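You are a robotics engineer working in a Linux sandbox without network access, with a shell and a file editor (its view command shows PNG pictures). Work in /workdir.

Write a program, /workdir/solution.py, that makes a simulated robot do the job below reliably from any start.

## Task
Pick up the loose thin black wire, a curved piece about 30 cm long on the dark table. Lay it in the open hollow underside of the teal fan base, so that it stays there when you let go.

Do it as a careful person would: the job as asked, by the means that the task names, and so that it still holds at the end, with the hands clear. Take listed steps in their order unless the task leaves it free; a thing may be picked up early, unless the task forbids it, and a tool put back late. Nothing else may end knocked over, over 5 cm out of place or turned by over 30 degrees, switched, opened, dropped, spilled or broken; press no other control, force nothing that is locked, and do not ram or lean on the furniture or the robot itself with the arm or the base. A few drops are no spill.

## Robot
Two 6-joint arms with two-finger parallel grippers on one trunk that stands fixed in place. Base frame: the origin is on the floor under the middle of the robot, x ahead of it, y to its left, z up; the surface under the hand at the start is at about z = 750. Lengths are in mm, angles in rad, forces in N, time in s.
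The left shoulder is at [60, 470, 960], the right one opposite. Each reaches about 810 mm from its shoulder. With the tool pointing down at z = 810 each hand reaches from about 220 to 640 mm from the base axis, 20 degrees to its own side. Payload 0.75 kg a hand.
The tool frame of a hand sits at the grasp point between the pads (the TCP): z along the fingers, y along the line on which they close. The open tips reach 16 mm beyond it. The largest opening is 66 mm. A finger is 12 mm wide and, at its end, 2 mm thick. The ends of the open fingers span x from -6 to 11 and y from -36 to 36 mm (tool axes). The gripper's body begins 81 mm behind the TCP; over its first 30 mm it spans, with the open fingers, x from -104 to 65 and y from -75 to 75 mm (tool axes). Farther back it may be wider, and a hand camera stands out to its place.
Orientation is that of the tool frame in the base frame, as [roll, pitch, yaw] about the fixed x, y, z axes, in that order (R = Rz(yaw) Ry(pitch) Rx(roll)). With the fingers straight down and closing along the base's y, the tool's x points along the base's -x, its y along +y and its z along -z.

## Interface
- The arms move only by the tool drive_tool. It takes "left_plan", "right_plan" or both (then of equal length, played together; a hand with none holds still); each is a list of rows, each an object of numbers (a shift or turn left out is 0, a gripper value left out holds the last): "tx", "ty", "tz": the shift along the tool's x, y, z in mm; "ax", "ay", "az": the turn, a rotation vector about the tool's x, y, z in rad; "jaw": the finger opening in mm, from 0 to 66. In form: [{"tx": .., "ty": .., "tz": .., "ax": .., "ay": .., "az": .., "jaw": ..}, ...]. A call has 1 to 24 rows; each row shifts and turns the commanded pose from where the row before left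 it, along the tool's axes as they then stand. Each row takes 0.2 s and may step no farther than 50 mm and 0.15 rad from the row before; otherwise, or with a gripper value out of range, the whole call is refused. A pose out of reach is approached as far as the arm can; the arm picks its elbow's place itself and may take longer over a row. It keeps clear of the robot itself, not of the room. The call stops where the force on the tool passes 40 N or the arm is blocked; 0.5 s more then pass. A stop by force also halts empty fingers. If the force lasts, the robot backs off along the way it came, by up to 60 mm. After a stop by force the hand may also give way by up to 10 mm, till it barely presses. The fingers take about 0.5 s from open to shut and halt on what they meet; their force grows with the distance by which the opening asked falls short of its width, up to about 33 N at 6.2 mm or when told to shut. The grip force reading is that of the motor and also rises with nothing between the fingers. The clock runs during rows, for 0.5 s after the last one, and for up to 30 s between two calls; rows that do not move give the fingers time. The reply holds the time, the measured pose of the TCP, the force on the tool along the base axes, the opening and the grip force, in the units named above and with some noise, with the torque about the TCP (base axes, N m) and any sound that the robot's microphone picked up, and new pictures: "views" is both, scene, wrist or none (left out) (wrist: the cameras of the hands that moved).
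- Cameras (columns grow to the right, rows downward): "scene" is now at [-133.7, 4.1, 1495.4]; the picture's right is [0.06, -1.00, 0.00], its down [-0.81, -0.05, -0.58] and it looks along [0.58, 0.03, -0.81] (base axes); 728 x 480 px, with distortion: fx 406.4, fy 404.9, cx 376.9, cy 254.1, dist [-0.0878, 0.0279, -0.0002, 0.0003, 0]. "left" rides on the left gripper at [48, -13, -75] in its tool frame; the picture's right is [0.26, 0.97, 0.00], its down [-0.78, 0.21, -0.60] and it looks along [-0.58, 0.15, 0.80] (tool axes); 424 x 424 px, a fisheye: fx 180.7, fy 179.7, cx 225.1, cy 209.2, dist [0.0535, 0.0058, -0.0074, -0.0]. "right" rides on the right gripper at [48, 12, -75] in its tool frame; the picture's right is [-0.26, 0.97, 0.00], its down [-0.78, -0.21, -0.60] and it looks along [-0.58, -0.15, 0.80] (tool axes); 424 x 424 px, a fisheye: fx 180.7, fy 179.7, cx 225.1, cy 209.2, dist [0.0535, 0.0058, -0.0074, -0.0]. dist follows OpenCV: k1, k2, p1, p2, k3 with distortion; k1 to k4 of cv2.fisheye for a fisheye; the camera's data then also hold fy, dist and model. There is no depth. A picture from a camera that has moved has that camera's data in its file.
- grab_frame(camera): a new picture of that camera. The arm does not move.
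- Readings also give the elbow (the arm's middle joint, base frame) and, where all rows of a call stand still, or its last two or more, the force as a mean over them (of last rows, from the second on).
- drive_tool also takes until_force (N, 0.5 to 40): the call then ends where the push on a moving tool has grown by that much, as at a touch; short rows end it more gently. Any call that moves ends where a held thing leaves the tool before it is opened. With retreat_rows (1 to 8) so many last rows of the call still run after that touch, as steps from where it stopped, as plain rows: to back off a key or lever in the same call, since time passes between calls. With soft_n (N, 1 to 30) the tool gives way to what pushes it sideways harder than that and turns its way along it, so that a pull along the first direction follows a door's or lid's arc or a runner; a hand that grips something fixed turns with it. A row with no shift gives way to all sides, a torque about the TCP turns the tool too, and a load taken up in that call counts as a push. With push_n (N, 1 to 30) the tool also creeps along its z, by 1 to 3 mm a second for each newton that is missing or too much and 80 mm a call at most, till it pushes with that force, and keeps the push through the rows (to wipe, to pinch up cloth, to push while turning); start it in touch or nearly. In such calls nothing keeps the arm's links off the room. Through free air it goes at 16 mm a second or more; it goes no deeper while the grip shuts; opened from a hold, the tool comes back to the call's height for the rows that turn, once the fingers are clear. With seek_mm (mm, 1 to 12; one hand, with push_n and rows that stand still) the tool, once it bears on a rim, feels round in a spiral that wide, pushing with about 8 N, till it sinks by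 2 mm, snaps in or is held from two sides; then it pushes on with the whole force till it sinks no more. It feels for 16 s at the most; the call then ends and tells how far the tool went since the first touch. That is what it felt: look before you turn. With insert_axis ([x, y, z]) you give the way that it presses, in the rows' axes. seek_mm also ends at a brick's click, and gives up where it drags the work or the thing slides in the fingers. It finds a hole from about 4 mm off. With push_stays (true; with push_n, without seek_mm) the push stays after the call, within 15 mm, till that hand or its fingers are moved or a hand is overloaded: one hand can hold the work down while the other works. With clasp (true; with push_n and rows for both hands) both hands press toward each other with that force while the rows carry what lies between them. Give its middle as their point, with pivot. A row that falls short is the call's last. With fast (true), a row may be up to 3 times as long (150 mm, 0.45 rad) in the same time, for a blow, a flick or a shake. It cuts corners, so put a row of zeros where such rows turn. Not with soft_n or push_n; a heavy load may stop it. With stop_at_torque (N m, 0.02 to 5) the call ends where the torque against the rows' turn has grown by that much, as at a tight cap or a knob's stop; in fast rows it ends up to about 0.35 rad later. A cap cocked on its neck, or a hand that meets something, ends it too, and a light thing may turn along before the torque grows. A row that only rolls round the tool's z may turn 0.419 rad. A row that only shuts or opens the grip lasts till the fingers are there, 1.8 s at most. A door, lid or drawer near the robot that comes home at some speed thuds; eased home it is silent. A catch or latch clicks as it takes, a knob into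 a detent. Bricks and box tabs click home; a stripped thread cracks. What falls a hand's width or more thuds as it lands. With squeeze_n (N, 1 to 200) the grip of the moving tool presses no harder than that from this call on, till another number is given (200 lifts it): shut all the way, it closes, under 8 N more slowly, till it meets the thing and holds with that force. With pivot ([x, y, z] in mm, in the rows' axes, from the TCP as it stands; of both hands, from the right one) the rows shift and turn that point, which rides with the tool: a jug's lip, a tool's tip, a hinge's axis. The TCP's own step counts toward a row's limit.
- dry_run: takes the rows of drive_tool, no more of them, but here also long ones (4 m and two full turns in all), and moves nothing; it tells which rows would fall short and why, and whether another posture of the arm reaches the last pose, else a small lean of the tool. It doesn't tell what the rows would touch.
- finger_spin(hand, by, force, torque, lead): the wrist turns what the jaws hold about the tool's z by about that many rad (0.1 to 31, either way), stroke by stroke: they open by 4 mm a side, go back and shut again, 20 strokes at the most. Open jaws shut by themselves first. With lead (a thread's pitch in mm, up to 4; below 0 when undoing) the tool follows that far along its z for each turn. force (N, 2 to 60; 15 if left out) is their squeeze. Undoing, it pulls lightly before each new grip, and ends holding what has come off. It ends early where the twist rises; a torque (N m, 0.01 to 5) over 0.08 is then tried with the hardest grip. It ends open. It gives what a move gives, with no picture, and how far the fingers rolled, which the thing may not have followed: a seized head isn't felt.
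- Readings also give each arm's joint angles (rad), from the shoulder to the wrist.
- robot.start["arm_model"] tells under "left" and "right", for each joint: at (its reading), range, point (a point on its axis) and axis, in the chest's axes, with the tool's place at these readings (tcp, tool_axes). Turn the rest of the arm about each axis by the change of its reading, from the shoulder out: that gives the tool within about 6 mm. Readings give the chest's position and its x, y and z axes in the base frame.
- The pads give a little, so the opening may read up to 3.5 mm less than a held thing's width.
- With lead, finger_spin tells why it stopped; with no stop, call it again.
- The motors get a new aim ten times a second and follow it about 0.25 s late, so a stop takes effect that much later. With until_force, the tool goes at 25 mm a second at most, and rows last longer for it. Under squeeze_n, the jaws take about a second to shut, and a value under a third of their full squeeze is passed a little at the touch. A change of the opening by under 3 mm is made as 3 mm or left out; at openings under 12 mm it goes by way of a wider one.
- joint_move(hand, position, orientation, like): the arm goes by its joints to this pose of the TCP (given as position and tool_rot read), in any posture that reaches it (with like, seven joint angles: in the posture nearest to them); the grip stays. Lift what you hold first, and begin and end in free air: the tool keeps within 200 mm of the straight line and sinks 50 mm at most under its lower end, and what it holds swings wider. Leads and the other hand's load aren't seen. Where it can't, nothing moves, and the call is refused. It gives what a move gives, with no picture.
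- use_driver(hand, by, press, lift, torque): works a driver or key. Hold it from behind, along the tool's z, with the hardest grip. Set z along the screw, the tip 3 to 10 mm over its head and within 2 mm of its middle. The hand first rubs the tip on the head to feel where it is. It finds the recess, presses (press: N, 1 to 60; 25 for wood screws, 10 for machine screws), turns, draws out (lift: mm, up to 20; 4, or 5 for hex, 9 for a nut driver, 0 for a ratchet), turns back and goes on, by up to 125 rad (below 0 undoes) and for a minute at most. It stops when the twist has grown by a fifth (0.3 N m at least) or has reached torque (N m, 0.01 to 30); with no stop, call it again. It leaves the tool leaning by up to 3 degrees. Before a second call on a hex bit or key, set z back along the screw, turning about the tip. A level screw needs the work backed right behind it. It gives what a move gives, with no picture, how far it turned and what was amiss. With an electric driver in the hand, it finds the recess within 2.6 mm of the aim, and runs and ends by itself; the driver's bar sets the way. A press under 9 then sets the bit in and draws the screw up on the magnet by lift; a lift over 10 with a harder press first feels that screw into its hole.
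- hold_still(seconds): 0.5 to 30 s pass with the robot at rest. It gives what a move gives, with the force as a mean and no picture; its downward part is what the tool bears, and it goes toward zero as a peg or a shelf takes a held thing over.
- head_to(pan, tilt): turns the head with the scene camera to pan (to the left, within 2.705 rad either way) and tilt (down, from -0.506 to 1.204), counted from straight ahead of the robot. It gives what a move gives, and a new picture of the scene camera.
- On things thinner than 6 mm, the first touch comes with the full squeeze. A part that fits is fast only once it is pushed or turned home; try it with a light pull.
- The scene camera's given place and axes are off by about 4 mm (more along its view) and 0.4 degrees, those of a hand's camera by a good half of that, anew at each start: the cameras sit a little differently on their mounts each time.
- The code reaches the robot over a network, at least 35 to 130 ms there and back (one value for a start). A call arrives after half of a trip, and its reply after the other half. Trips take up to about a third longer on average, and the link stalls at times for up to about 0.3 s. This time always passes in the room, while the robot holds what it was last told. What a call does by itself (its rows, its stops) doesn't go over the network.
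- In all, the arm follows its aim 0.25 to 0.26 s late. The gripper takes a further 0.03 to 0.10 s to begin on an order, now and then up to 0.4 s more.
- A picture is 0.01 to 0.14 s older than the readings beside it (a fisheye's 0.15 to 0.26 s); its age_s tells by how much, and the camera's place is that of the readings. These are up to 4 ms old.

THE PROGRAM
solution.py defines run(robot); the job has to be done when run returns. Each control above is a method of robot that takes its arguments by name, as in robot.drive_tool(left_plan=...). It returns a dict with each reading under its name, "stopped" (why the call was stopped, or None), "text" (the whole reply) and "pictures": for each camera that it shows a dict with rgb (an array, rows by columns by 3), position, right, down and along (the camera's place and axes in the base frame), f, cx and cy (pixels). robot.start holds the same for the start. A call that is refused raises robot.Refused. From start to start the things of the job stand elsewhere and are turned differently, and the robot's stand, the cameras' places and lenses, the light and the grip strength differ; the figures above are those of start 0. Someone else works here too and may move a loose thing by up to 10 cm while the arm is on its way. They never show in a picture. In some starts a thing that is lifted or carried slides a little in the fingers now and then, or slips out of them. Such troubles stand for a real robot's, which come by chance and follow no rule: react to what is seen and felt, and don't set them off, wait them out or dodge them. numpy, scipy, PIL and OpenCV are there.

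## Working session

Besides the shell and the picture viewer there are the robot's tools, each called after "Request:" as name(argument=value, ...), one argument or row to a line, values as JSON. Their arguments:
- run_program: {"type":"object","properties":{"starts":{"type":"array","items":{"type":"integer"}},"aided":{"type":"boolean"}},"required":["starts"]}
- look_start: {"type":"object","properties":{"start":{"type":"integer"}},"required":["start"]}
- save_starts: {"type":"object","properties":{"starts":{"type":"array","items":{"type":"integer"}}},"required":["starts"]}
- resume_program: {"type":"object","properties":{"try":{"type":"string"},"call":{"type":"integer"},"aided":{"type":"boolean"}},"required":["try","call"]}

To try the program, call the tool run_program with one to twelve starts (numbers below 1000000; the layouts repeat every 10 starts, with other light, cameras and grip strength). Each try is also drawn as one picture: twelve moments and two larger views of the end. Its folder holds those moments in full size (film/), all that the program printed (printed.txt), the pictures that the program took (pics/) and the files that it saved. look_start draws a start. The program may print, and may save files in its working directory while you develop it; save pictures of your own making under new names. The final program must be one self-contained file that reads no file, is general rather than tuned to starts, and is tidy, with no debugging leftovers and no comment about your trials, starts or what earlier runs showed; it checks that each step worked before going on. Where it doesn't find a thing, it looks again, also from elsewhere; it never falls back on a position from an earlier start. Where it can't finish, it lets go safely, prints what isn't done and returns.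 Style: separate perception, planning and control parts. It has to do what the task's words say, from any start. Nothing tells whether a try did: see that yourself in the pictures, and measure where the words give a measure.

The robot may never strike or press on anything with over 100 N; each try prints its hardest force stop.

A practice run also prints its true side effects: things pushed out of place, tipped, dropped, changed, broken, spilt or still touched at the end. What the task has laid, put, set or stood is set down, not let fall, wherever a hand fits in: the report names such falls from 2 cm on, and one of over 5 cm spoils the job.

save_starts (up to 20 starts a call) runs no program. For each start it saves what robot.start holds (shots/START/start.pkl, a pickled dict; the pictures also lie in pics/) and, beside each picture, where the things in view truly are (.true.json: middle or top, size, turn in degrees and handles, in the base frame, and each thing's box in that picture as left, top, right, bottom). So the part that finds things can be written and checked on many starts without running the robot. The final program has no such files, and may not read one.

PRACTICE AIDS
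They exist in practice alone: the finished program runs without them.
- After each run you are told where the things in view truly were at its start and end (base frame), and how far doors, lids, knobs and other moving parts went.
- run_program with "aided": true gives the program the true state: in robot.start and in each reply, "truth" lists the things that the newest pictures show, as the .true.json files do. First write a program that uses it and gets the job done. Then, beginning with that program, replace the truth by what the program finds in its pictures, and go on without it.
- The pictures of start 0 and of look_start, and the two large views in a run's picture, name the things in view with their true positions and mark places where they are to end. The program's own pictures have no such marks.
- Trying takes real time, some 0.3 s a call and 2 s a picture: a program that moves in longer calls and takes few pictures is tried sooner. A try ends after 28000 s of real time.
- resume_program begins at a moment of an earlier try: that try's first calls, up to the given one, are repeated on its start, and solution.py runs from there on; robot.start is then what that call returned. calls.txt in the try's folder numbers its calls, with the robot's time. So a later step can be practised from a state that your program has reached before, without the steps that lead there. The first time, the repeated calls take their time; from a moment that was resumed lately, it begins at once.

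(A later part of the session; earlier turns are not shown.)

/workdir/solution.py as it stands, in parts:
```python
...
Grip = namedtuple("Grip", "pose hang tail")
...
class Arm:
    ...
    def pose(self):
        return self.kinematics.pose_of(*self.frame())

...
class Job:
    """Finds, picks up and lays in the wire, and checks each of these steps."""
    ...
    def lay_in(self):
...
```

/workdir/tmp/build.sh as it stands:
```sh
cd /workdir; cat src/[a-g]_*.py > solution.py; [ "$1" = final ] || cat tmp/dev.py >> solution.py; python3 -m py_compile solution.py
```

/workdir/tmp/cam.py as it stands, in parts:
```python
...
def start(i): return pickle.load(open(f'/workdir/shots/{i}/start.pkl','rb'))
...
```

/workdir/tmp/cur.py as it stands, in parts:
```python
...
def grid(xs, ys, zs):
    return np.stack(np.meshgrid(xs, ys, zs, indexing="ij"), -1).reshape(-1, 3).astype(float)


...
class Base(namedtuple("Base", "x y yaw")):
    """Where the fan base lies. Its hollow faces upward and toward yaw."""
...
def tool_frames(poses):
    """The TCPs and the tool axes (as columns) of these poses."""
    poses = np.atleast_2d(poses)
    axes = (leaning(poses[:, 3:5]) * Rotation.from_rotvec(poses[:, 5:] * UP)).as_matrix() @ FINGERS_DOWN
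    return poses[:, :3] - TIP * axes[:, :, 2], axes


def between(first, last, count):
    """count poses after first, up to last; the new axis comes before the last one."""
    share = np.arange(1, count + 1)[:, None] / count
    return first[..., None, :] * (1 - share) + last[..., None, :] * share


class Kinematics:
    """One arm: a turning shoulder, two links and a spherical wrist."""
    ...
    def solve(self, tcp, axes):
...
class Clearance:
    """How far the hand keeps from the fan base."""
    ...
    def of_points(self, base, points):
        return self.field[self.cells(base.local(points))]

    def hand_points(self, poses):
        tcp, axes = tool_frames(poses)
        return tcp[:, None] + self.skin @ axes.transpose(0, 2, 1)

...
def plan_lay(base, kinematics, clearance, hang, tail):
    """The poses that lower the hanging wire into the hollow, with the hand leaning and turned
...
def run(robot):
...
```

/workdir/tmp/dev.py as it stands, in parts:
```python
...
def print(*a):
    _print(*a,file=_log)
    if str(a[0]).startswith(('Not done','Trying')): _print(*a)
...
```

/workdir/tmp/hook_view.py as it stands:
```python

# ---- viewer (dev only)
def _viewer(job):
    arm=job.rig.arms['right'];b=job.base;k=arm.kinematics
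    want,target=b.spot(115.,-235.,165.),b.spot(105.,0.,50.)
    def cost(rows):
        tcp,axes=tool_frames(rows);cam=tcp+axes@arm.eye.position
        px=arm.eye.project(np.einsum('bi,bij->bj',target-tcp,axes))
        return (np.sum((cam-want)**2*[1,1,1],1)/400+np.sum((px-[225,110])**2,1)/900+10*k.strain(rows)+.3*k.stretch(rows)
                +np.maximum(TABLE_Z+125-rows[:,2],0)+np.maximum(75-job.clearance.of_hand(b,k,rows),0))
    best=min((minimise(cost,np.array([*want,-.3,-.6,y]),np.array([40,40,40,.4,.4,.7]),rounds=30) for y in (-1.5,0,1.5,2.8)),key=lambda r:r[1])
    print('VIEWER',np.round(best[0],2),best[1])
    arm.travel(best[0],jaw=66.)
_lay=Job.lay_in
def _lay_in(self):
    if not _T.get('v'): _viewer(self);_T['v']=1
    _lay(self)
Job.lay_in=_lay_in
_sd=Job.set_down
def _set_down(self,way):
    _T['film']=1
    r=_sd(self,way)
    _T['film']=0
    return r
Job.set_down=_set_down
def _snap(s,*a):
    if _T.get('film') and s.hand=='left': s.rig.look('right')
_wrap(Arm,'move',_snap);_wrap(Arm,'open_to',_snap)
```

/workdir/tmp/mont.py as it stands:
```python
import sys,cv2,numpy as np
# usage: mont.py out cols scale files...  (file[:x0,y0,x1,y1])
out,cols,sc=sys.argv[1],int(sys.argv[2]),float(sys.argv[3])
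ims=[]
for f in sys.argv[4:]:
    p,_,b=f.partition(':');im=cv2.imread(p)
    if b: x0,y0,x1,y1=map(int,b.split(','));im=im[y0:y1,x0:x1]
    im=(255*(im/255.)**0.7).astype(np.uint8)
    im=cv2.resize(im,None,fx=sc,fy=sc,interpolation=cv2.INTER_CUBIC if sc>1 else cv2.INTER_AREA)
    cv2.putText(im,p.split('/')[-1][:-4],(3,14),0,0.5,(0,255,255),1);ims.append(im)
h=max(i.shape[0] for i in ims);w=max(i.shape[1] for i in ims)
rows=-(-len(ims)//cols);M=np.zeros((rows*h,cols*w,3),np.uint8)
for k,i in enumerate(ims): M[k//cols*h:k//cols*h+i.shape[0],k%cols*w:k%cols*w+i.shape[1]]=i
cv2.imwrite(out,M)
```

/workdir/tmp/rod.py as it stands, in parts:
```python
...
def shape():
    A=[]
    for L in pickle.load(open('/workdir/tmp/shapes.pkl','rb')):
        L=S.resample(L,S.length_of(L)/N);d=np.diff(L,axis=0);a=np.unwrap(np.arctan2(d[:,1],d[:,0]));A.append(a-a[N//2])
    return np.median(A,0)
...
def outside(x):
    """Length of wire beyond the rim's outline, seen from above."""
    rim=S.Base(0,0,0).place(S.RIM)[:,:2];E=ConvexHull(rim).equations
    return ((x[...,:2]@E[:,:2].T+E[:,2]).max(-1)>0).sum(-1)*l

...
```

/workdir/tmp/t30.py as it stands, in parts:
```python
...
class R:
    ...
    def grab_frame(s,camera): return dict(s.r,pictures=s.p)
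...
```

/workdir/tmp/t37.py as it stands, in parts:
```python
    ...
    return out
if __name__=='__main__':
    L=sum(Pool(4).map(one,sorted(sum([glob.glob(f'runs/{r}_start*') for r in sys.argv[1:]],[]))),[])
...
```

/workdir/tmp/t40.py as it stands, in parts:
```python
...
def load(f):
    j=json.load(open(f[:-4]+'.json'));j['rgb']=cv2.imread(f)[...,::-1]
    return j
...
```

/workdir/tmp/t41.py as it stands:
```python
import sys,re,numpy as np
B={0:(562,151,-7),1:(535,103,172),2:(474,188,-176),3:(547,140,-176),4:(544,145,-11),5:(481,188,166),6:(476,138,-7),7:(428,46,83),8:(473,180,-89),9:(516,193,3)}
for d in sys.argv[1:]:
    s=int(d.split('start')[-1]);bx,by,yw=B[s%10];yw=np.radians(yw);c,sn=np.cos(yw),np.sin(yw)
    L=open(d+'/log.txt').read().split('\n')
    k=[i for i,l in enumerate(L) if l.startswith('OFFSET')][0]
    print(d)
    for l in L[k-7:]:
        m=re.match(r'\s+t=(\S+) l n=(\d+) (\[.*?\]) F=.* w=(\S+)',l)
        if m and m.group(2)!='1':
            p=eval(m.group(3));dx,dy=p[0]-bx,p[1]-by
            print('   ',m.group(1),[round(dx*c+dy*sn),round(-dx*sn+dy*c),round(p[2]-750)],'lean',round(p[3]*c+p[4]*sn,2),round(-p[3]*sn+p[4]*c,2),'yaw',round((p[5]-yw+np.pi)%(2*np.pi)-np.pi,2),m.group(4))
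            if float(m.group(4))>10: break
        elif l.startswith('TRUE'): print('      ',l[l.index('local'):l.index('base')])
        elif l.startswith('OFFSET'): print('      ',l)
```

```bash
cd /workdir && cat > tmp/side.py <<'E'
"""Rows of the viewer's pictures, one row a run."""
import sys,glob,cv2,numpy as np,os
rows=[]
n=int(os.environ.get('N',7));box=[int(v) for v in os.environ.get('BOX','165,20,295,170').split(',')];sc=float(os.environ.get('SC',2))
for d in sys.argv[1:]:
    fs=sorted(glob.glob(d+'/pics/*_right.png'))[1:]
    pick=[int(v) for v in os.environ['PICK'].split(',')] if 'PICK' in os.environ else range(len(fs))[-n:]
    t=[]
    for k in pick:
        f=fs[k];im=cv2.imread(f)[box[1]:box[3],box[0]:box[2]];im=(255*(im/255.)**.75).astype(np.uint8)
        im=cv2.resize(im,None,fx=sc,fy=sc,interpolation=cv2.INTER_CUBIC);cv2.putText(im,d.split('start')[-1]+' '+os.path.basename(f)[:3],(3,13),0,.45,(0,255,255),1);t.append(im)
    rows.append(np.hstack(t))
cv2.imwrite('tmp/m.png',np.vstack(rows))
E
grep -h -E "VIEWER|GRIP|OFFSET" runs/047_*/log.txt; ls runs/047_start144/pics/*right.png | wc -l; python3 tmp/t41.py runs/047_start6164 | cut -c1-110; PICK=1,2,3,4,5,6,-1 python3 tmp/side.py runs/047_start*
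```

```text
GRIP [260.19 262.45 750.     0.     0.    -2.05] (np.float64(219.52250460230482), -1) {1: 25.0, -1: np.float64(0.0)}
VIEWER [ 5.8743e+02 -1.7840e+01  8.9289e+02 -3.8000e-01 -9.6000e-01  2.5000e+00] 1.357479142599134
OFFSET (array([-6.6,  5.8, -6.6]), array([0.6, 1.5, 0.7]))
OFFSET (array([-7.9,  4.6, -4.4]), array([0.7, 1.1, 0.7]))
OFFSET (array([-3.8,  4.9, -4. ]), array([0.8, 1.7, 0.7]))
GRIP [ 2.4264e+02  2.3765e+02  7.5000e+02  1.2000e-01  1.6000e-01 -2.2000e+00] (np.float64(183.63714307704242), -1) {1: 25.0, -1: np.float64(0.0)}
VIEWER [ 5.8936e+02 -9.2200e+00  8.9478e+02 -4.3000e-01 -9.5000e-01  2.4900e+00] 2.3196999003892356
OFFSET (array([-1.8, 14.2, -5.6]), array([0.6, 1.4, 0.6]))
OFFSET (array([-1.6, 12.6, -4.9]), array([0.6, 1. , 0.4]))
OFFSET (array([ 0.8, 11.7, -2.9]), array([1.2, 1.5, 0.7]))
GRIP [ 2.3720e+02  2.3611e+02  7.5000e+02  1.3000e-01  1.5000e-01 -2.2800e+00] (np.float64(185.910252046889), -1) {1: 25.0, -1: np.float64(0.0)}
VIEWER [ 5.8380e+02 -1.0290e+01  8.9263e+02 -3.9000e-01 -9.6000e-01  2.5000e+00] 1.248227800876112
OFFSET (array([-7.9,  9.2, -4.5]), array([ 0.4,  1.6, -0.3]))
OFFSET (array([-9.4,  7.4, -3. ]), array([0.6, 1.1, 0.1]))
OFFSET (array([-4.2,  6.6, -2.3]), array([1. , 2.1, 0.1]))
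13
runs/047_start6164
    88.2 [64, 191, 342] lean -0.52 0.35 yaw -0.62 1.4
    90.6 [65, 5, 315] lean -0.75 0.4 yaw 0.02 1.4
       local [68, 9, 228] [[82, 2, 227], [69, 52, 151], [69, 52, 151], [56, 3, 244]] 307.0 
       OFFSET (array([-7.9,  9.2, -4.5]), array([ 0.4,  1.6, -0.3]))
    95.1 [101, -6, 267] lean -0.8 0.44 yaw 0.03 1.4
    96.2 [107, -3, 246] lean -0.79 0.43 yaw 0.03 1.4
       local [112, -2, 160] [[125, -9, 159], [112, 39, 81], [112, 39, 81], [102, -8, 176]] 239.0 
       OFFSET (array([-9.4,  7.4, -3. ]), array([0.6, 1.1, 0.1]))
    100.5 [112, -1, 215] lean -0.69 0.45 yaw 0.03 1.4
       local [113, 0, 129] [[126, -9, 128], [115, 40, 49], [115, 40, 49], [102, -6, 146]] 208.0 
    102.2 [116, -1, 186] lean -0.61 0.45 yaw 0.03 1.4
       local [115, 0, 101] [[127, -9, 99], [117, 40, 20], [117, 40, 20], [103, -5, 116]] 180.0 
    103.9 [122, 0, 157] lean -0.53 0.47 yaw 0.02 1.4
       local [118, -3, 76] [[131, -18, 70], [118, 41, 11], [118, 41, 11], [105, -7, 50]] 153.0 
    105.6 [121, 1, 140] lean -0.52 0.39 yaw -0.08 1.4
       local [116, -8, 63] [[118, 41, 11], [118, 41, 11], [101, -20, 58], [128, -27, 60]] 135.0 
    107.5 [114, -2, 111] lean -0.5 0.29 yaw -0.2 1.4
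       local [110, -16, 45] [[124, 38, 21], [124, 38, 21], [101, -37, 43], [114, -41, 40]] 105.0 
    109.2 [110, -2, 83] lean -0.49 0.2 yaw -0.31 1.4
       local [107, -20, 33] [[119, 39, 21], [119, 39, 21], [99, -43, 42], [107, -49, 25]] 78.0 
       local [107, -20, 33] [[119, 39, 21], [119, 39, 21], [99, -43, 42], [107, -49, 25]] 78.0 
    110.9 [110, -2, 83] lean -0.49 0.2 yaw -0.31 16.6
```

View /workdir/tmp/m.png

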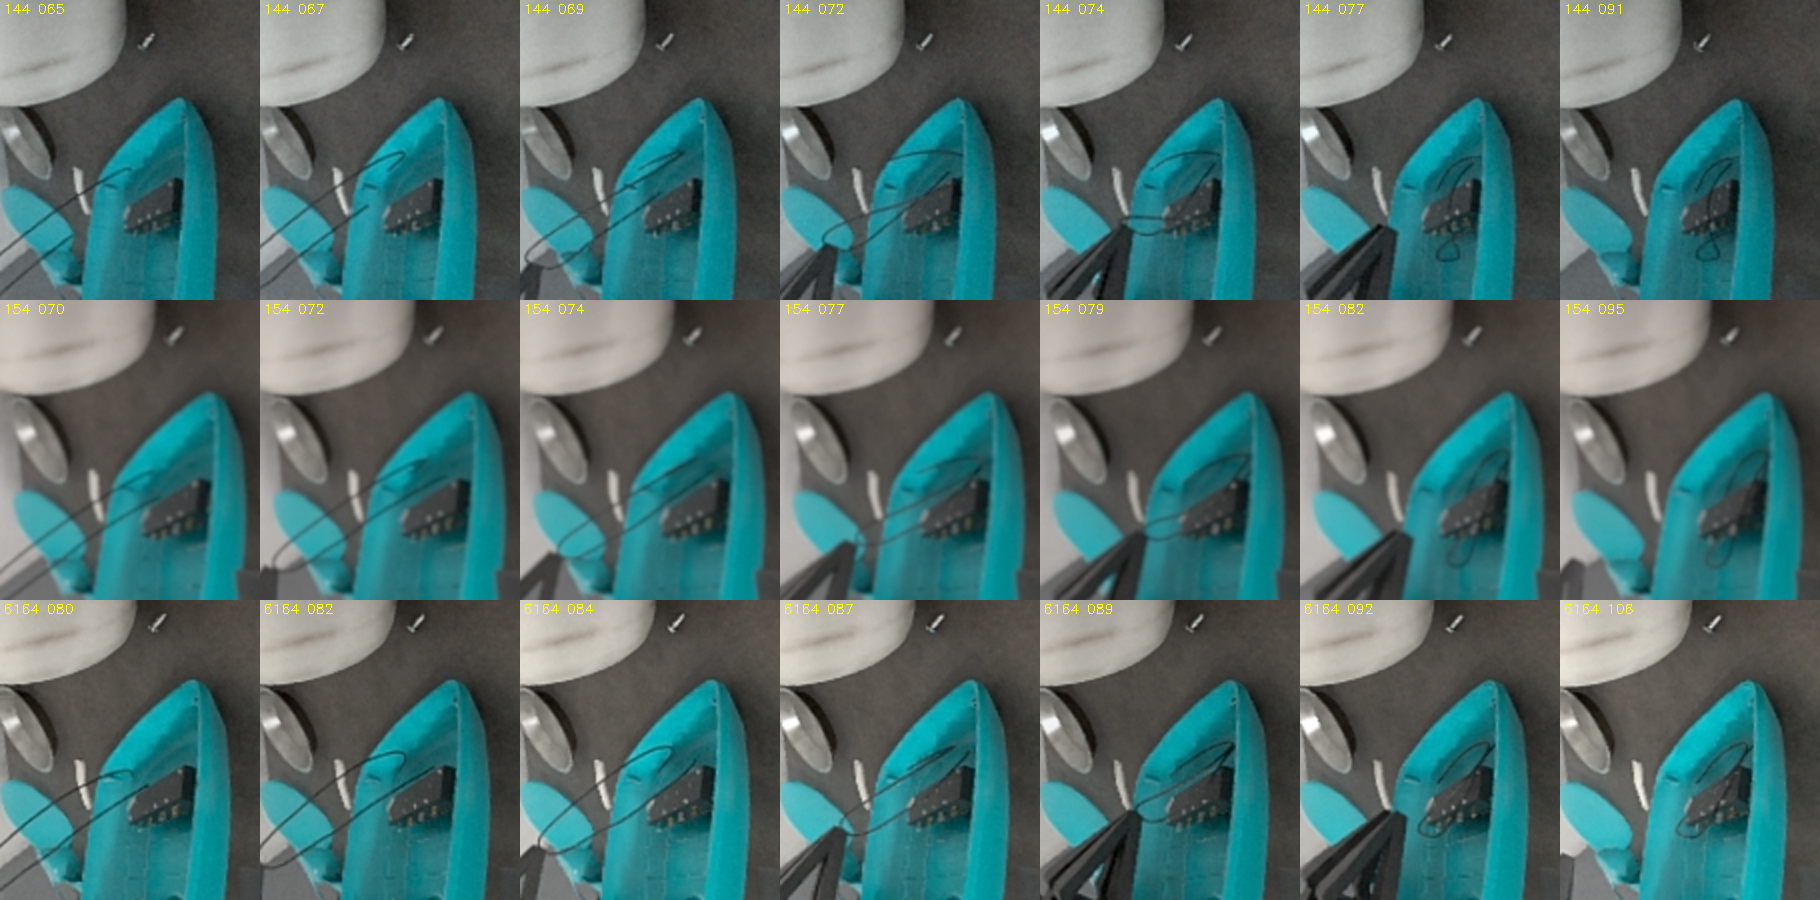

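```bash
cd /workdir && ls -lt tmp/*.py | head -40 | awk '{print $6,$7,$8,$9}' | tr '\n' ';'; echo; grep -l "rod" tmp/*.py; cat tmp/opt1.py; which gcc cc g++ clang tcc; python3 -c "import numba"
```

```text
Dec 26 16:52 tmp/side.py;Dec 26 16:47 tmp/hook_view.py;Dec 26 16:46 tmp/cur.py;Dec 26 16:46 tmp/t50.py;Dec 26 16:29 tmp/ends2.py;Dec 26 16:29 tmp/final_v5.py;Dec 26 16:22 tmp/final_v4.py;Dec 26 16:15 tmp/t43.py;Dec 26 16:14 tmp/t42.py;Dec 26 16:13 tmp/t41.py;Dec 26 16:02 tmp/final_v3.py;Dec 26 15:58 tmp/t40.py;Dec 26 15:49 tmp/t39.py;Dec 26 15:40 tmp/t38.py;Dec 26 15:27 tmp/t37.py;Dec 26 15:26 tmp/t36.py;Dec 26 15:03 tmp/t35.py;Dec 26 15:02 tmp/final_v2.py;Dec 26 14:52 tmp/t34.py;Dec 26 14:51 tmp/t33.py;Dec 26 14:51 tmp/t32.py;Dec 26 14:50 tmp/t31.py;Dec 26 14:49 tmp/t30.py;Dec 26 14:37 tmp/t25.py;Dec 26 14:36 tmp/rod.py;Dec 26 14:36 tmp/t24.py;Dec 26 14:35 tmp/t23.py;Dec 26 14:34 tmp/t22.py;Dec 26 14:28 tmp/summ.py;Dec 26 14:28 tmp/dev.py;Dec 26 14:25 tmp/t21.py;Dec 26 14:24 tmp/exp1.py;Dec 26 14:20 tmp/exp_head.py;Dec 26 14:19 tmp/pairs.py;Dec 26 14:16 tmp/t20.py;Dec 26 14:15 tmp/ends.py;Dec 26 14:09 tmp/final_v1.py;Dec 26 14:04 tmp/hook_hard.py;Dec 26 13:56 tmp/hook_free.py;Dec 26 13:44 tmp/hook_drop.py;
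tmp/cur.py
tmp/final_v1.py
tmp/final_v2.py
tmp/final_v3.py
tmp/final_v4.py
tmp/final_v5.py
tmp/rod.py
tmp/t23.py
tmp/t24.py
tmp/t25.py
tmp/t5.py
from geo import *
np.set_printoptions(suppress=True,linewidth=200)
S=np.array([60,470,960.]);rng=np.random.default_rng(0)
for k in (0,):
  b=LAY[k];cl=toworld(base_cloud(),b)[::1]
  for Dm in (597,585):
   for z,vm in ((825,45),(845,45),(865,45)):
    for y0 in (0,90,180,270):
        def f(X):
            R=orient(np.hypot(X[:,2],X[:,3]),np.arctan2(X[:,3],X[:,2]),X[:,4]);tip=np.c_[X[:,:2],np.full(len(X),z)]
            p=toworld(tip,b)-16*R[:,:,2];q=ik(p,R,S);c=clearance(p,R,cl)
            pen=np.maximum(q[:,6]-Dm,0)+300*np.maximum(q[:,1]-1.17,0)+100*np.maximum(np.abs(q[:,5])-2.9,0)+100*np.maximum(.3-q[:,4],0)
            return (c+[8,4,2,0,0,0,0,0]).min(1)-3*pen,c,q
        lo=np.array([50,-vm,-1.3,-1.3,np.radians(y0-45)]);hi=np.array([115,vm,1.3,1.3,np.radians(y0+45)])
        X=rng.uniform(lo,hi,(600,5))
        for it in range(12):
            s=f(X)[0];E=X[np.argsort(-s)[:25]];X=np.clip(np.vstack([E,rng.multivariate_normal(E.mean(0),np.cov(E.T)*2,125)]),lo,hi)
        s,c,q=f(X[:1]);x=X[0]
        print(k,Dm,z,'uv',np.round(x[:2]),'tilt,az,yaw',np.round(np.degrees([np.hypot(x[2],x[3]),np.arctan2(x[3],x[2]),x[4]])),'s',np.round(s),np.round(c[0]),np.round(q[0,1:6],1))which: no gcc in (/usr/local/sbin:/usr/local/bin:/usr/sbin:/usr/bin:/sbin:/bin)
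which: no cc in (/usr/local/sbin:/usr/local/bin:/usr/sbin:/usr/bin:/sbin:/bin)
which: no g++ in (/usr/local/sbin:/usr/local/bin:/usr/sbin:/usr/bin:/sbin:/bin)
which: no clang in (/usr/local/sbin:/usr/local/bin:/usr/sbin:/usr/bin:/sbin:/bin)
which: no tcc in (/usr/local/sbin:/usr/local/bin:/usr/sbin:/usr/bin:/sbin:/bin)
Traceback (most recent call last):
  File "<string>", line 1, in <module>
    import numba
ModuleNotFoundError: No module named 'numba'
```

```bash
cd /workdir && cat tmp/t24.py; echo ------; cat tmp/t25.py
```

```text
"""Collect real hanging / held / free states with the hand's corrected path."""
import sys,glob,re;sys.path.insert(0,'tmp');from rod import *
B={0:(562,151,-7),1:(535,103,172),2:(474,188,-176),3:(547,140,-176),4:(544,145,-11),5:(481,188,166),6:(476,138,-7),7:(428,46,83),8:(473,180,-89),9:(516,193,3)}
out=[]
for d in sorted(glob.glob('runs/02[037]_start*')):
    b=B[int(d[-1])];yaw=np.radians(b[2]);Q=Rot.from_euler('z',yaw).as_matrix();f=lambda P:(np.array(P)-[b[0],b[1],750])@Q
    log=open(d+'/log.txt').read().split('\n')
    g=[x for x in log if x.startswith('GRIP')]
    o=[x for x in log if x.startswith('OFFSET') and 'None' not in x]
    if len(g)!=1 or not o: continue
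    pose=np.array(re.search(r'\[(.*?)\]',g[0])[1].split(),float);hang=float(re.search(r'float64\(([\d.]+)',g[0])[1])
    sh,tu=[np.array(x.split(','),float) for x in re.findall(r'array\(\[(.*?)\]',o[-1])]
    flip=int(np.sin(pose[5])<0);pl=pose[3:5]@[np.cos(pose[5]),np.sin(pose[5])]
    st=[]
    for fn in sorted(glob.glob(d+'/look*.pkl')):
        r,p,t=pickle.load(open(fn,'rb'))
        if 'left' not in p: continue
        w=[x for x in t or [] if x['name']=='black wire']
        A=Rot.from_euler('xyz',r['left_tool_rot']).as_matrix();tip=np.array(r['left_position'])+16*A[:,2]+sh
        A=Q.T@Rot.from_rotvec(tu,degrees=True).as_matrix()@A;back=-A[:,2];lean=S.unit(back[:2])*np.arccos(back[2]);U=S.leaning(lean[None]).as_matrix()[0].T@A@S.FINGERS_DOWN
        st.append((r['left_width']<5,np.array([*f(tip),*lean,np.arctan2(U[1,0],U[0,0])]),w and (f(w[0]['centre']),f(w[0]['corners']))))
    k=[i for i in range(2,len(st)) if st[i-2][0] and st[i-1][0] and not st[i][0]]
    if not k or not all(s[2] for s in st[k[0]-2:k[0]+1]): continue
    a,h,fr=st[k[0]-2:k[0]+1]
    if a[1][2]<200: continue
    low=a[2][1][a[2][1][:,2].argmin()]
    out.append(dict(name=d[5:],hang=hang,flip=flip,pl=pl,p1=a[1],p3=h[1],mean1=a[2][0]-a[1][:3],low1=low-a[1][:3],held=h[2],free=fr[2]))
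    print(d[5:],f"{hang:.0f} f{flip} pl{pl:+.1f} lean {a[1][3:].round(2)} tip {a[1][:3].round()} mean {out[-1]['mean1'].round()} low {out[-1]['low1'].round()} fin {h[1][:3].round()}")
pickle.dump(out,open('tmp/real.pkl','wb'))
------
import sys,time;sys.path.insert(0,'tmp');from rod import *
np.set_printoptions(suppress=True,linewidth=200)
R=pickle.load(open('tmp/real.pkl','rb'));R=[r for r in R if r['hang']<225];n=len(R)
G=[(Le,k) for Le in (15,22,29,36) for k in (25,35,45,55,65)]
col=lambda key:np.concatenate([np.array([r[key] for r in R])]*len(G))
x=lay(col('hang'),col('flip'),col('pl'),col('p1')[:,None],[3.],Le=np.repeat([g[0] for g in G],n).astype(float),Lf=np.repeat([g[1] for g in G],n).astype(float),after=.01)[0]-col('p1')[:,None,:3]
low=x[np.arange(len(x)),x[...,2].argmin(1)];sg=np.where(col('flip'),1,-1)[:,None]**np.array([0,1,0])
em=((x.mean(1)-col('mean1'))*sg).reshape(len(G),n,3);el=((low-col('low1'))*sg).reshape(len(G),n,3)
for g,a,b in zip(G,em,el): print(g,'mean bias',a.mean(0).round(),'sd',a.std(0).round(),'low bias',b.mean(0).round(),'sd',b.std(0).round())
i=G.index((36,45))
for r,p,lo in list(zip(R,x[i*n:],low[i*n:]))[::2]:
    y=r['p1'][5];tilt=r['p1'][3:5]@[np.cos(y),np.sin(y)]-r['pl']
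    print(r['name'],r['flip'],round(r['hang']),'tilt %.2f'%tilt,'mean',r['mean1'].round(),p.mean(0).round(),'low',r['low1'].round(),lo.round(),'other',p[-1].round())
```

```bash
cd /workdir && export OMP_NUM_THREADS=1 OPENBLAS_NUM_THREADS=1 && time python3 tmp/t25.py | head -24
```

```text
(15, 25) mean bias [-1.  1. -4.] sd [11.  5.  5.] low bias [ -6. -25. -18.] sd [21. 11. 13.]
(15, 35) mean bias [-2.  1. -3.] sd [11.  5.  5.] low bias [ -8. -18. -15.] sd [23. 11. 13.]
(15, 45) mean bias [-2.  2. -3.] sd [12.  5.  5.] low bias [ -8.  -9. -11.] sd [25. 11. 13.]
(15, 55) mean bias [-2.  2. -3.] sd [12.  5.  5.] low bias [-8. -2. -7.] sd [25. 11. 13.]
(15, 65) mean bias [-2.  3. -1.] sd [12.  5.  5.] low bias [-10.   1.  -2.] sd [22. 15. 13.]
(22, 25) mean bias [-0.  1. -3.] sd [11.  4.  5.] low bias [ -5. -22. -17.] sd [23. 11. 13.]
(22, 35) mean bias [-1.  1. -3.] sd [11.  5.  5.] low bias [ -7. -15. -14.] sd [24. 11. 13.]
(22, 45) mean bias [-2.  2. -2.] sd [11.  5.  5.] low bias [-7. -7. -9.] sd [27. 11. 13.]
(22, 55) mean bias [-2.  2. -2.] sd [11.  5.  5.] low bias [-8. -1. -5.] sd [24. 12. 13.]
(22, 65) mean bias [-2.  3. -0.] sd [11.  5.  5.] low bias [-10.   2.  -0.] sd [23. 15. 13.]
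(29, 25) mean bias [ 1.  1. -1.] sd [10.  4.  5.] low bias [ -5. -18. -14.] sd [26. 11. 14.]
(29, 35) mean bias [ 1.  1. -1.] sd [10.  4.  5.] low bias [ -5. -12. -11.] sd [27. 11. 13.]
(29, 45) mean bias [-0.  2. -1.] sd [10.  4.  5.] low bias [-5. -4. -6.] sd [28. 11. 13.]
(29, 55) mean bias [-0.  2.  0.] sd [10.  5.  5.] low bias [-9. -0. -1.] sd [24. 14. 13.]
(29, 65) mean bias [-0.  3.  2.] sd [10.  5.  5.] low bias [-10.   4.   3.] sd [25. 15. 14.]
(36, 25) mean bias [3. 0. 2.] sd [9. 5. 5.] low bias [ -5. -11.  -9.] sd [30. 11. 14.]
(36, 35) mean bias [3. 1. 2.] sd [9. 4. 5.] low bias [-4. -6. -6.] sd [30. 11. 14.]
(36, 45) mean bias [3. 2. 2.] sd [9. 4. 5.] low bias [-7. -1. -1.] sd [28. 13. 14.]
(36, 55) mean bias [2. 3. 3.] sd [9. 4. 5.] low bias [-10.   3.   4.] sd [26. 15. 14.]
(36, 65) mean bias [2. 3. 4.] sd [9. 5. 5.] low bias [-10.   6.   7.] sd [27. 16. 14.]
020_start70 1 200 tilt -0.65 mean [ -2.  -4. -88.] [  9.  -3. -79.] low [  19.   33. -187.] [  33.   28. -178.] other [ -26.    1. -119.]
020_start74 1 189 tilt -0.47 mean [  1.  -7. -87.] [  7.  -2. -77.] low [  27.   16. -187.] [  26.   31. -167.] other [ -28.   -2. -129.]
020_start79 1 195 tilt -0.41 mean [ -0.  -2. -83.] [  6.  -2. -77.] low [  20.   37. -187.] [  23.   31. -168.] other [ -29.   -5. -129.]
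020_start94 1 201 tilt -0.38 mean [  1.  -3. -84.] [  8.  -2. -79.] low [  13.   40. -173.] [  21.   31. -180.] other [ -30.  -10. -116.]
real	0m19.673s
user	0m19.522s
sys	0m0.088s
```

```bash
cd /workdir && export OMP_NUM_THREADS=1 OPENBLAS_NUM_THREADS=1 && cat > tmp/t51.py <<'E'
import sys,time;sys.path.insert(0,'tmp');from rod import *
np.set_printoptions(suppress=True,linewidth=200)
LEAN=np.array([[-.85,.4,0],[-.8,.44,0],[-.55,.47,0],[-.48,.2,-.3]])
def trial(variants,n=60,seed=0,flip=1,sgr=(165,225)):
    r=np.random.default_rng(seed)
    sg=r.uniform(*sgr,n);pl=r.choice([0,-.2],n)+r.normal(0,.12,n);Le=r.uniform(20,36,n);Lf=r.uniform(40,60,n);mu=r.uniform(.4,1.,n)
    err=r.normal(0,1,(n,1,6))*[5,5,4,.03,.03,.08]+r.normal(0,1,(n,8,6))*[2,2,2,.01,.01,.02]+[2,0,-4,0,0,0]
    hang=np.maximum(sg,330-sg)+r.normal(0,8,n)
    P=[]
    for name,v in variants:
        v=np.array(v,float);p=np.repeat(v[None,:,:6],n,0)+err[:,:len(v)];p[:,:,2]+=hang[:,None]*v[:,6];P.append(p)
    K=max(p.shape[1] for p in P);P=np.concatenate([np.concatenate([p[:,:1]]*(K-p.shape[1])+[p],1) for p in P]);m=len(variants);T=lambda a:np.tile(a,m)
    X=lay(T(sg),np.full(n*m,flip),T(pl),P,[2.]+[1.6]*(K-1),Le=T(Le),Lf=T(Lf),mu=T(mu),after=1.2)
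    x=X[-1].reshape(m,n,-1,3);o=outside(x);k=np.clip((sg/l).astype(int),0,N-1)
    for (name,v),a,oo in zip(variants,x,o):
        fold=a[np.arange(n),k,0];far=a[...,0].max(1)
        print(f'{name:28s} out>0 {np.mean(oo>0):.2f} out>30 {np.mean(oo>30):.2f} fold fwd {np.mean(fold>125):.2f} fold {np.percentile(fold,[10,50,90]).round()} far {np.percentile(far,[10,50,90]).round()} mean {a.mean((0,1)).round()}',flush=True)
    return X
def path(s1=(99,0),s2=(115,-3),s3=(102,-1,88),h2=62,y3=-.3):
    return [[*s1,55,*LEAN[1],1],[*s2,h2,*LEAN[2],.5],[*s3,-.48,.2,y3,0]]
if __name__=='__main__':
    t=time.time()
    trial([('now',path()),('back 90',path(s3=(90,-1,92))),('back 88,-30',path(s3=(88,-30,92))),('left 30',path(s3=(102,30,92))),
       ('right->left',path(s1=(99,-35),s2=(115,-25),s3=(102,25,90))),('left->right',path(s1=(99,20),s2=(115,10),s3=(95,-35,90))),
       ('s2 105',path(s2=(105,-3))),('s2 125',path(s2=(125,-3)))])
    print(time.time()-t)
E
python3 tmp/t51.py
```

```text
now                          out>0 0.83 out>30 0.83 fold fwd 0.48 fold [ 94. 124. 160.] far [135. 162. 194.] mean [120. -21.  24.]
back 90                      out>0 0.65 out>30 0.60 fold fwd 0.22 fold [ 57. 100. 145.] far [133. 152. 177.] mean [110. -17.  29.]
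back 88,-30                  out>0 0.67 out>30 0.58 fold fwd 0.23 fold [ 62.  95. 139.] far [130. 150. 165.] mean [109. -38.  30.]
left 30                      out>0 0.83 out>30 0.82 fold fwd 0.48 fold [108. 124. 146.] far [135. 172. 194.] mean [123.   7.  20.]
right->left                  out>0 0.88 out>30 0.88 fold fwd 0.37 fold [109. 121. 137.] far [145. 173. 187.] mean [124.   2.  19.]
left->right                  out>0 0.73 out>30 0.72 fold fwd 0.28 fold [ 63. 108. 141.] far [131. 156. 169.] mean [113. -33.  26.]
s2 105                       out>0 0.88 out>30 0.88 fold fwd 0.68 fold [113. 131. 159.] far [144. 176. 195.] mean [121. -20.  22.]
s2 125                       out>0 0.87 out>30 0.85 fold fwd 0.30 fold [ 73. 115. 152.] far [144. 163. 191.] mean [122. -17.  26.]
31.368821382522583
```

```bash
cd /workdir && export OMP_NUM_THREADS=1 OPENBLAS_NUM_THREADS=1 && cat > tmp/t52.py <<'E'
import sys,pickle,numpy as np,importlib.util,glob,os
os.chdir('/workdir')
spec=importlib.util.spec_from_file_location('s','/workdir/tmp/cur.py');S=importlib.util.module_from_spec(spec);spec.loader.exec_module(S)
B={0:(562,151,-7),4:(544,145,-11)}
st=pickle.load(open(sorted(glob.glob('shots/*/start.pkl'))[0],'rb'))
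K=S.Kinematics(st,'left');C=S.Clearance()
part=np.concatenate([[i]*int((lambda p:((p==b[:,0])|(p==b[:,1])).any(1).sum())(S.grid(*(np.linspace(lo,hi,int((hi-lo)/18.)+2) for lo,hi in b)))) for i,(b,_) in enumerate(S.HAND)])
for l in B:
    x,y,yw=B[l];b=S.Base(x,y,np.radians(yw));c,s=np.cos(b.yaw),np.sin(b.yaw)
    p=S.plan_lay(b,K,C,190.,-1)
    for q in p.poses:
        pts=C.hand_points(q[None])[0];g=C.of_points(b,pts)+C.spare;arm=K.solve(*S.tool_frames(q))
        fore=C.of_points(b,S.between(arm['elbow'],arm['wrist'],8)).min()-45
        print(l,[round((q[0]-x)*c+(q[1]-y)*s),round(-(q[0]-x)*s+(q[1]-y)*c),round(q[2]-750)],np.round([q[3]*c+q[4]*s,-q[3]*s+q[4]*c,q[5]-b.yaw],2),[int(g[part==i].min()) for i in range(len(S.HAND))],int(fore),'span',int(arm['span'][0]),C.skin[g.argmin()])
E
python3 tmp/t52.py; grep -E "t=10[5-9]|t=11[01]" runs/047_start6164/log.txt | cut -c1-140; python3 tmp/mont.py tmp/m.png 2 2 runs/047_start144/pics/074_right.png runs/047_start6164/pics/089_right.png
```

```text
0 [60, 0, 340] [-0.82  0.49  0.07] [170, 169, 164, 164, 173, 151, 193, 174] 108 span 539 [ 65.  26. -68.]
0 [100, 0, 245] [-0.8   0.52  0.08] [136, 121, 104, 83, 88, 62, 152, 101] 103 span 539 [ 65.  26. -68.]
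0 [115, 2, 160] [-0.56  0.52  0.14] [115, 98, 72, 44, 52, 32, 117, 60] 98 span 573 [ 65.  26. -92.]
0 [101, 0, 90] [-0.51  0.27 -0.2 ] [46, 49, 46, 24, 28, 20, 91, 29] 48 span 573 [ 65.          -8.66666667 -80.        ]
4 [59, 1, 340] [-0.79  0.44  0.15] [170, 169, 165, 166, 175, 156, 193, 177] 102 span 539 [ 65.  26. -68.]
4 [99, 0, 245] [-0.76  0.48  0.18] [135, 120, 104, 83, 91, 66, 156, 108] 100 span 539 [ 65.  26. -68.]
4 [114, 1, 156] [-0.52  0.49  0.27] [112, 98, 71, 40, 52, 32, 113, 60] 99 span 573 [ 65.  26. -92.]
4 [102, -3, 85] [-0.48  0.24 -0.13] [44, 45, 51, 24, 33, 21, 95, 34] 49 span 573 [ 65.           8.66666667 -68.        ]
  t=105.6 l n=5 [662.61, 123.42, 890.12, -0.44, 0.48, -0.27] F=[0.8, 0.7, 4.3] w=1.4 g=1.5  
  t=107.5 l n=6 [655.58, 121.36, 860.64, -0.44, 0.38, -0.39] F=[5.9, -2.7, 6.0] w=1.4 g=2.0  
  t=109.2 l n=5 [651.21, 121.84, 833.25, -0.44, 0.29, -0.5] F=[-9.3, 6.6, 3.8] w=1.4 g=2.3  
  t=110.9 l n=4 [651.21, 121.84, 832.94, -0.44, 0.29, -0.5] F=[-11.3, 7.7, 2.9] w=16.6 g=0.1  
  t=111.9 l n=1 [651.75, 121.96, 833.53, -0.44, 0.28, -0.51] F=[-8.2, 5.3, 3.5] w=16.6 g=0.1  
```

View /workdir/tmp/m.png

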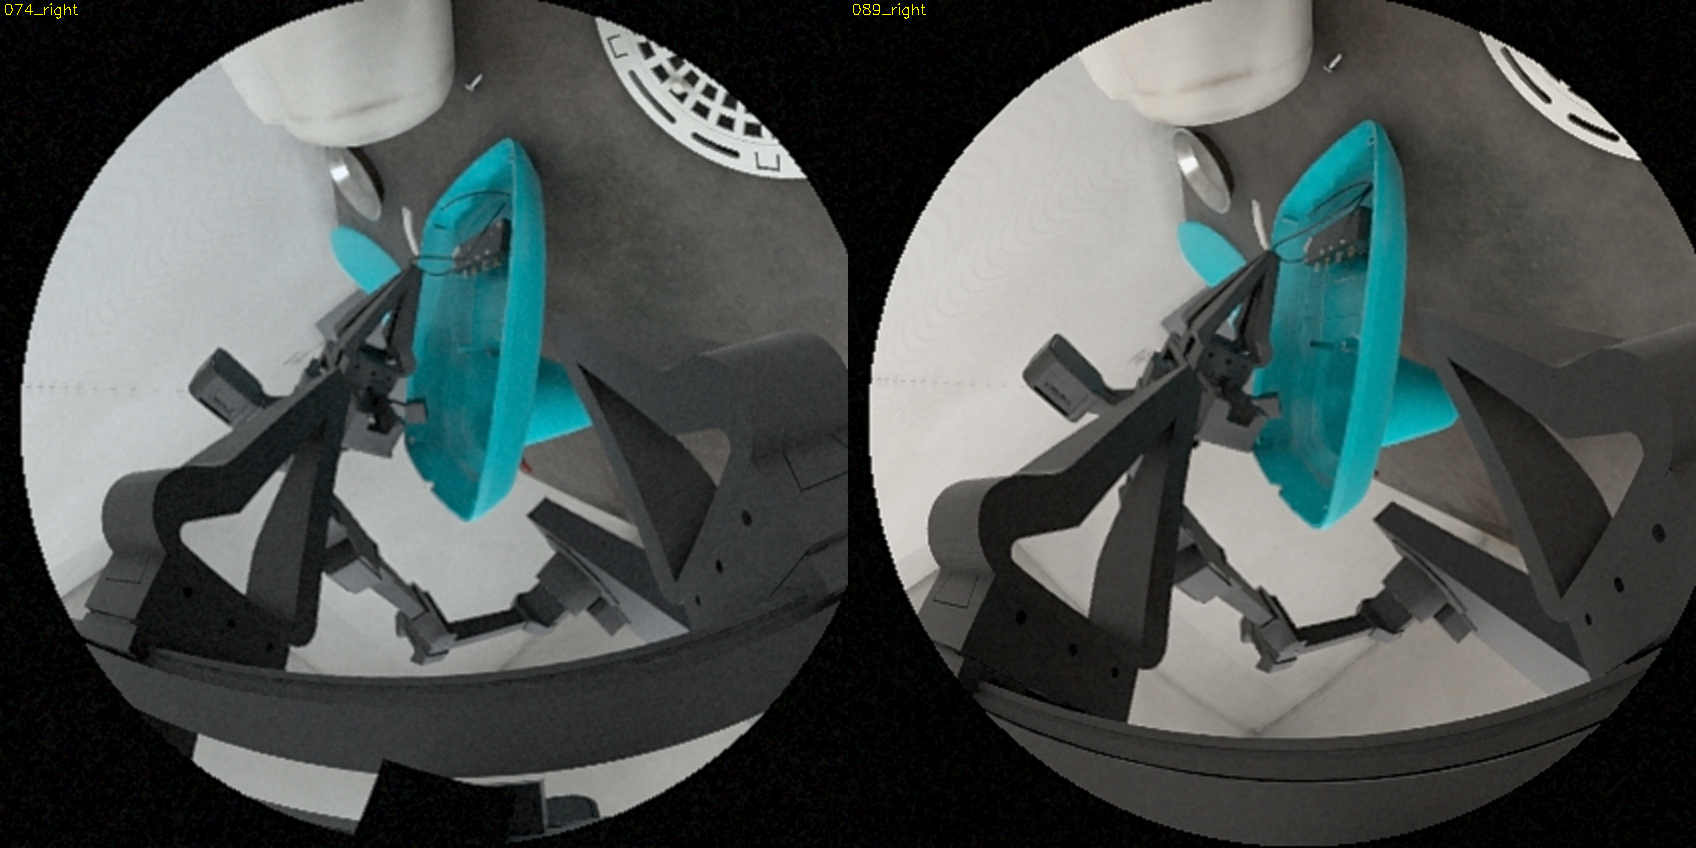

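```bash
cd /workdir && cat tmp/hook_free.py | head -30; ls runs/035_start100; tail -25 runs/035_start100/solution.py; python3 - <<'E'
import json,numpy as np
for d,fs in (('runs/046_start6164',('042','049')),('runs/044_start144',('047','054'))):
    for f in fs: print(d,f,json.load(open(f'{d}/pics/{f}_left.json')))
E
sed -n 30,48p runs/044_start144/calls.txt | tr '\n' ';'
```

```text
def run(robot):
    st=dict(robot.start)
    import pickle
    s0=pickle.load(open('/workdir/shots/0/start.pkl','rb')) if False else None
    def d(rows,**k): return robot.drive_tool(left_plan=rows,**k)
    def view(): return View(robot.grab_frame(camera='left')['pictures']['left'])
    def check(name):
        d([{'jaw':16.0}]+[{}]*3);a=view();d([{'jaw':50.0}]+[{}]*3);b=view()
        g=darkened(a,b)
        _print(name,[round(strand_at_tip(g,np.array(p)),3) for p in ((182,168),(268,185))])
    check('start')
    for _ in range(3): d([{'jaw':5.0}]*3);d([{'jaw':66.0}]*3)
    check('flap')
    for _ in range(2): d([{'jaw':1.35}]*4);d([{'jaw':10.0}]*3)
    check('light')
    d([{'tz':-25},{'tz':25},{'tz':-25},{'tz':25},{'tz':-25},{'tz':25},{}],fast=True)
    check('shake z')
    d([{'ty':-20},{'ty':40},{'ty':-40},{'ty':40},{'ty':-40},{'ty':20},{}],fast=True)
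    check('shake y')
    d([{'az':.4},{'az':-.4},{'az':-.4},{'az':.4},{'az':.4},{'az':-.4},{}])
    check('roll')
    for _ in range(3):
        d([{'jaw':0.0}]*4)
        check('hard')
calls.txt
film
film.png
pics
printed.txt
solution.py
    try:
        job.do()
    except (NotDone, robot.Refused) as reason:
        print(f"Not done: the wire is not known to lie in the fan base, because {reason}.")
        with suppress(Setback, NotDone, robot.Refused):
            job.give_up()


def run(robot):
    pics = {c: robot.grab_frame(camera=c)["pictures"][c] for c in ("left", "right", "scene")}
    robot.start["pictures"].update(pics)
    job = Job(robot)
    job.arm = arm = job.rig.arms["left"]
    job.base = Base(562.0, 151.0, np.radians(-7.0))
    pose = np.array([239.5, 248.0, 750.0, 0.12, 0.16, -2.22])
    arm.open_to(RELEASE_OPENING)
    arm.move(backed_off(pose, 60.0), step=15.0, within=6.0, jaw=SIGHT_OPENING)
    print("came along", job.came_along(pose))
    job.grip = Grip(pose, 189.0, -1)
    arm.move(backed_off(pose, 70.0), step=10.0)
    arm.move(arm.at_height(329.0), step=25.0)
    print("squeeze", arm.squeeze())
    job.lay_in()
    job.inspect()
    print("done")
runs/046_start6164 042 {'position': [513.2, 169.8, 1127.6], 'right': [0.1023, 0.798, -0.5939], 'down': [0.2718, 0.5519, 0.7884], 'along': [0.9569, -0.242, -0.1605], 'f': 180.7, 'cx': 225.1, 'cy': 209.2, 'fy': 179.7, 'dist': [0.0535, 0.0058, -0.0074, -0.0], 'model': 'fisheye', 'age_s': 0.188}
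runs/046_start6164 049 {'position': [556.3, 158.0, 1055.6], 'right': [0.128, 0.7616, -0.6352], 'down': [0.2746, 0.5882, 0.7606], 'along': [0.953, -0.2717, -0.1339], 'f': 180.7, 'cx': 225.1, 'cy': 209.2, 'fy': 179.7, 'dist': [0.0535, 0.0058, -0.0074, -0.0], 'model': 'fisheye', 'age_s': 0.205}
runs/044_start144 047 {'position': [513.3, 161.4, 1115.8], 'right': [0.1553, 0.8586, -0.4885], 'down': [0.22, 0.452, 0.8645], 'along': [0.963, -0.2418, -0.1187], 'f': 180.7, 'cx': 225.1, 'cy': 209.2, 'fy': 179.7, 'dist': [0.0535, 0.0058, -0.0074, -0.0], 'model': 'fisheye', 'age_s': 0.241}
runs/044_start144 054 {'position': [555.4, 152.6, 1045.5], 'right': [0.1939, 0.8383, -0.5096], 'down': [0.2248, 0.4676, 0.8549], 'along': [0.955, -0.2802, -0.0978], 'f': 180.7, 'cx': 225.1, 'cy': 209.2, 'fy': 179.7, 'dist': [0.0535, 0.0058, -0.0074, -0.0], 'model': 'fisheye', 'age_s': 0.241}
30 44.9 s drive_tool;31 47.9 s drive_tool;32 48.0 s grab_frame;33 48.8 s drive_tool;34 49.6 s drive_tool;35 50.5 s drive_tool;36 59.3 s drive_tool;37 61.8 s drive_tool;38 62.6 s drive_tool;39 63.4 s drive_tool;40 64.2 s drive_tool;41 64.3 s grab_frame;42 66.3 s drive_tool;43 67.3 s drive_tool;44 68.2 s drive_tool;45 69.0 s drive_tool;46 69.8 s drive_tool;47 69.9 s grab_frame;48 71.7 s drive_tool;
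```

```bash
cd /workdir && cat > tmp/hook_res.py <<'E'

def run(robot):
    pics = {c: robot.grab_frame(camera=c)["pictures"][c] for c in ("left", "right", "scene")}
    robot.start["pictures"].update(pics)
    job = Job(robot)
    job.arm = arm = job.rig.arms["left"]
    job.base = Base(544.0, 145.0, np.radians(-11.0))
    _T['b']={'centre':[544.,145.,785.],'yaw':-11.}
    hang = arm.pose()[2] - 900.0 + 4.0
    _print('hang',hang)
    job.grip = Grip(arm.pose(), hang, -1)
    if job.rig.arms['right'].pose()[1]>-200: _T['v']=1
    job.lay_in()
E
sh tmp/build.sh && cat tmp/hook_view.py tmp/hook_res.py >> solution.py && python3 -m py_compile solution.py
```

```text
(no output)
```

Request:
resume_program(
  try="runs/046_start6164",
  call=37,
  aided=true,
)

```text
start 6164: the program ran to its end; ended at 100 s after 44 calls; force stops 0; side effects: none; picture: runs/048_start6164/film.png
truly, at the start (base frame, mm): black wire middle [250.0, 233.0, 751.0]; fan base middle [544.0, 145.0, 785.0], turned -11.0 degrees; yellow screwdriver middle [574.0, -418.0, 758.0], turned -51.0 degrees; capacitor middle [619.0, -442.0, 761.0], turned -14.0 degrees; insulating tape middle [490.0, 610.0, 759.0], turned -90.0 degrees; pliers middle [321.0, 642.0, 758.0], turned 0.0 degrees; guard nut middle [703.0, -525.0, 757.0], turned -90.0 degrees; bottom plate middle [721.0, -642.0, 798.0], turned -83.0 degrees; rear guard middle [704.0, -687.0, 815.0], turned -90.0 degrees; paint brush middle [560.0, 705.0, 757.0], turned 7.0 degrees; swing knob middle [616.0, -185.0, 758.0], turned -95.0 degrees
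truly, at the end (base frame, mm): black wire middle [640.0, 109.0, 783.0]; fan base middle [544.0, 145.0, 785.0], turned -11.0 degrees; speed switch middle [628.0, 123.0, 789.0], turned -11.0 degrees; switch screw middle [638.0, 171.0, 783.0], turned -11.0 degrees; low key middle [617.0, 135.0, 770.0], slid to -0.0 (shut 0.0, open 6.0); off key middle [620.0, 153.0, 770.0], slid to -0.0 (shut 0.0, open 6.0); medium key middle [613.0, 117.0, 770.0], slid to -0.0 (shut 0.0, open 6.0); high key middle [609.0, 99.0, 770.0], slid to -0.0 (shut 0.0, open 6.0); front cover middle [628.0, -94.0, 765.0], turned -74.0 degrees; plate screw middle [572.0, -131.0, 752.0], turned -75.0 degrees; motor cowl middle [781.0, 4.0, 811.0], turned 29.0 degrees; plate screw middle [562.0, -140.0, 752.0], turned -55.0 degrees; plate screw middle [559.0, -149.0, 752.0], turned 171.0 degrees; motor screw middle [713.0, 43.0, 752.0], turned 25.0 degrees; plate screw middle [589.0, -155.0, 752.0], turned -130.0 degrees; long screw middle [721.0, -76.0, 753.0], turned 165.0 degrees
truly, parts that move: low key slides from 0 (shut) to 6 (open) mm: -0 at the start, -0 to -0 on the way, -0 at the end; off key slides from 0 (shut) to 6 (open) mm: -0 at the start, -0 to -0 on the way, -0 at the end; medium key slides from 0 (shut) to 6 (open) mm: -0 at the start, -0 to -0 on the way, -0 at the end; high key slides from 0 (shut) to 6 (open) mm: -0 at the start, -0 to -0 on the way, -0 at the end; crank wheel turns from 0 (shut) to 360 (open) degrees: 0 at the start, 0 to 0 on the way, 0 at the end
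hang 202.81343146713903
```

Request:
resume_program(
  try="runs/044_start144",
  call=41,
  aided=true,
)

```text
start 144: the program ran to its end; ended at 107 s after 44 calls; force stops 0; side effects: none; picture: runs/049_start144/film.png
truly, at the start (base frame, mm): black wire middle [250.0, 233.0, 751.0]; fan base middle [544.0, 145.0, 785.0], turned -11.0 degrees; insulating tape middle [490.0, 610.0, 759.0], turned -90.0 degrees; pliers middle [321.0, 642.0, 758.0], turned 0.0 degrees; front cover middle [628.0, -94.0, 765.0], turned -74.0 degrees
truly, at the end (base frame, mm): black wire middle [644.0, 103.0, 783.0]; fan base middle [544.0, 145.0, 785.0], turned -11.0 degrees; speed switch middle [628.0, 123.0, 789.0], turned -11.0 degrees; switch screw middle [638.0, 171.0, 783.0], turned -11.0 degrees; low key middle [617.0, 135.0, 770.0], slid to -0.0 (shut 0.0, open 6.0); medium key middle [613.0, 117.0, 770.0], slid to -0.0 (shut 0.0, open 6.0); off key middle [621.0, 153.0, 770.0], slid to -0.0 (shut 0.0, open 6.0); high key middle [609.0, 99.0, 770.0], slid to -0.0 (shut 0.0, open 6.0); front cover middle [628.0, -94.0, 765.0], turned -74.0 degrees; plate screw middle [572.0, -131.0, 752.0], turned -75.0 degrees; motor cowl middle [781.0, 4.0, 811.0], turned 29.0 degrees; plate screw middle [562.0, -140.0, 752.0], turned -55.0 degrees; motor screw middle [713.0, 43.0, 752.0], turned 25.0 degrees; plate screw middle [559.0, -150.0, 752.0], turned 171.0 degrees; plate screw middle [589.0, -155.0, 752.0], turned -130.0 degrees; long screw middle [721.0, -76.0, 753.0], turned 165.0 degrees
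truly, parts that move: low key slides from 0 (shut) to 6 (open) mm: -0 at the start, -0 to -0 on the way, -0 at the end; off key slides from 0 (shut) to 6 (open) mm: -0 at the start, -0 to -0 on the way, -0 at the end; medium key slides from 0 (shut) to 6 (open) mm: -0 at the start, -0 to -0 on the way, -0 at the end; high key slides from 0 (shut) to 6 (open) mm: -0 at the start, -0 to -0 on the way, -0 at the end; crank wheel turns from 0 (shut) to 360 (open) degrees: 0 at the start, 0 to 0 on the way, 0 at the end
hang 193.92395162453818
```

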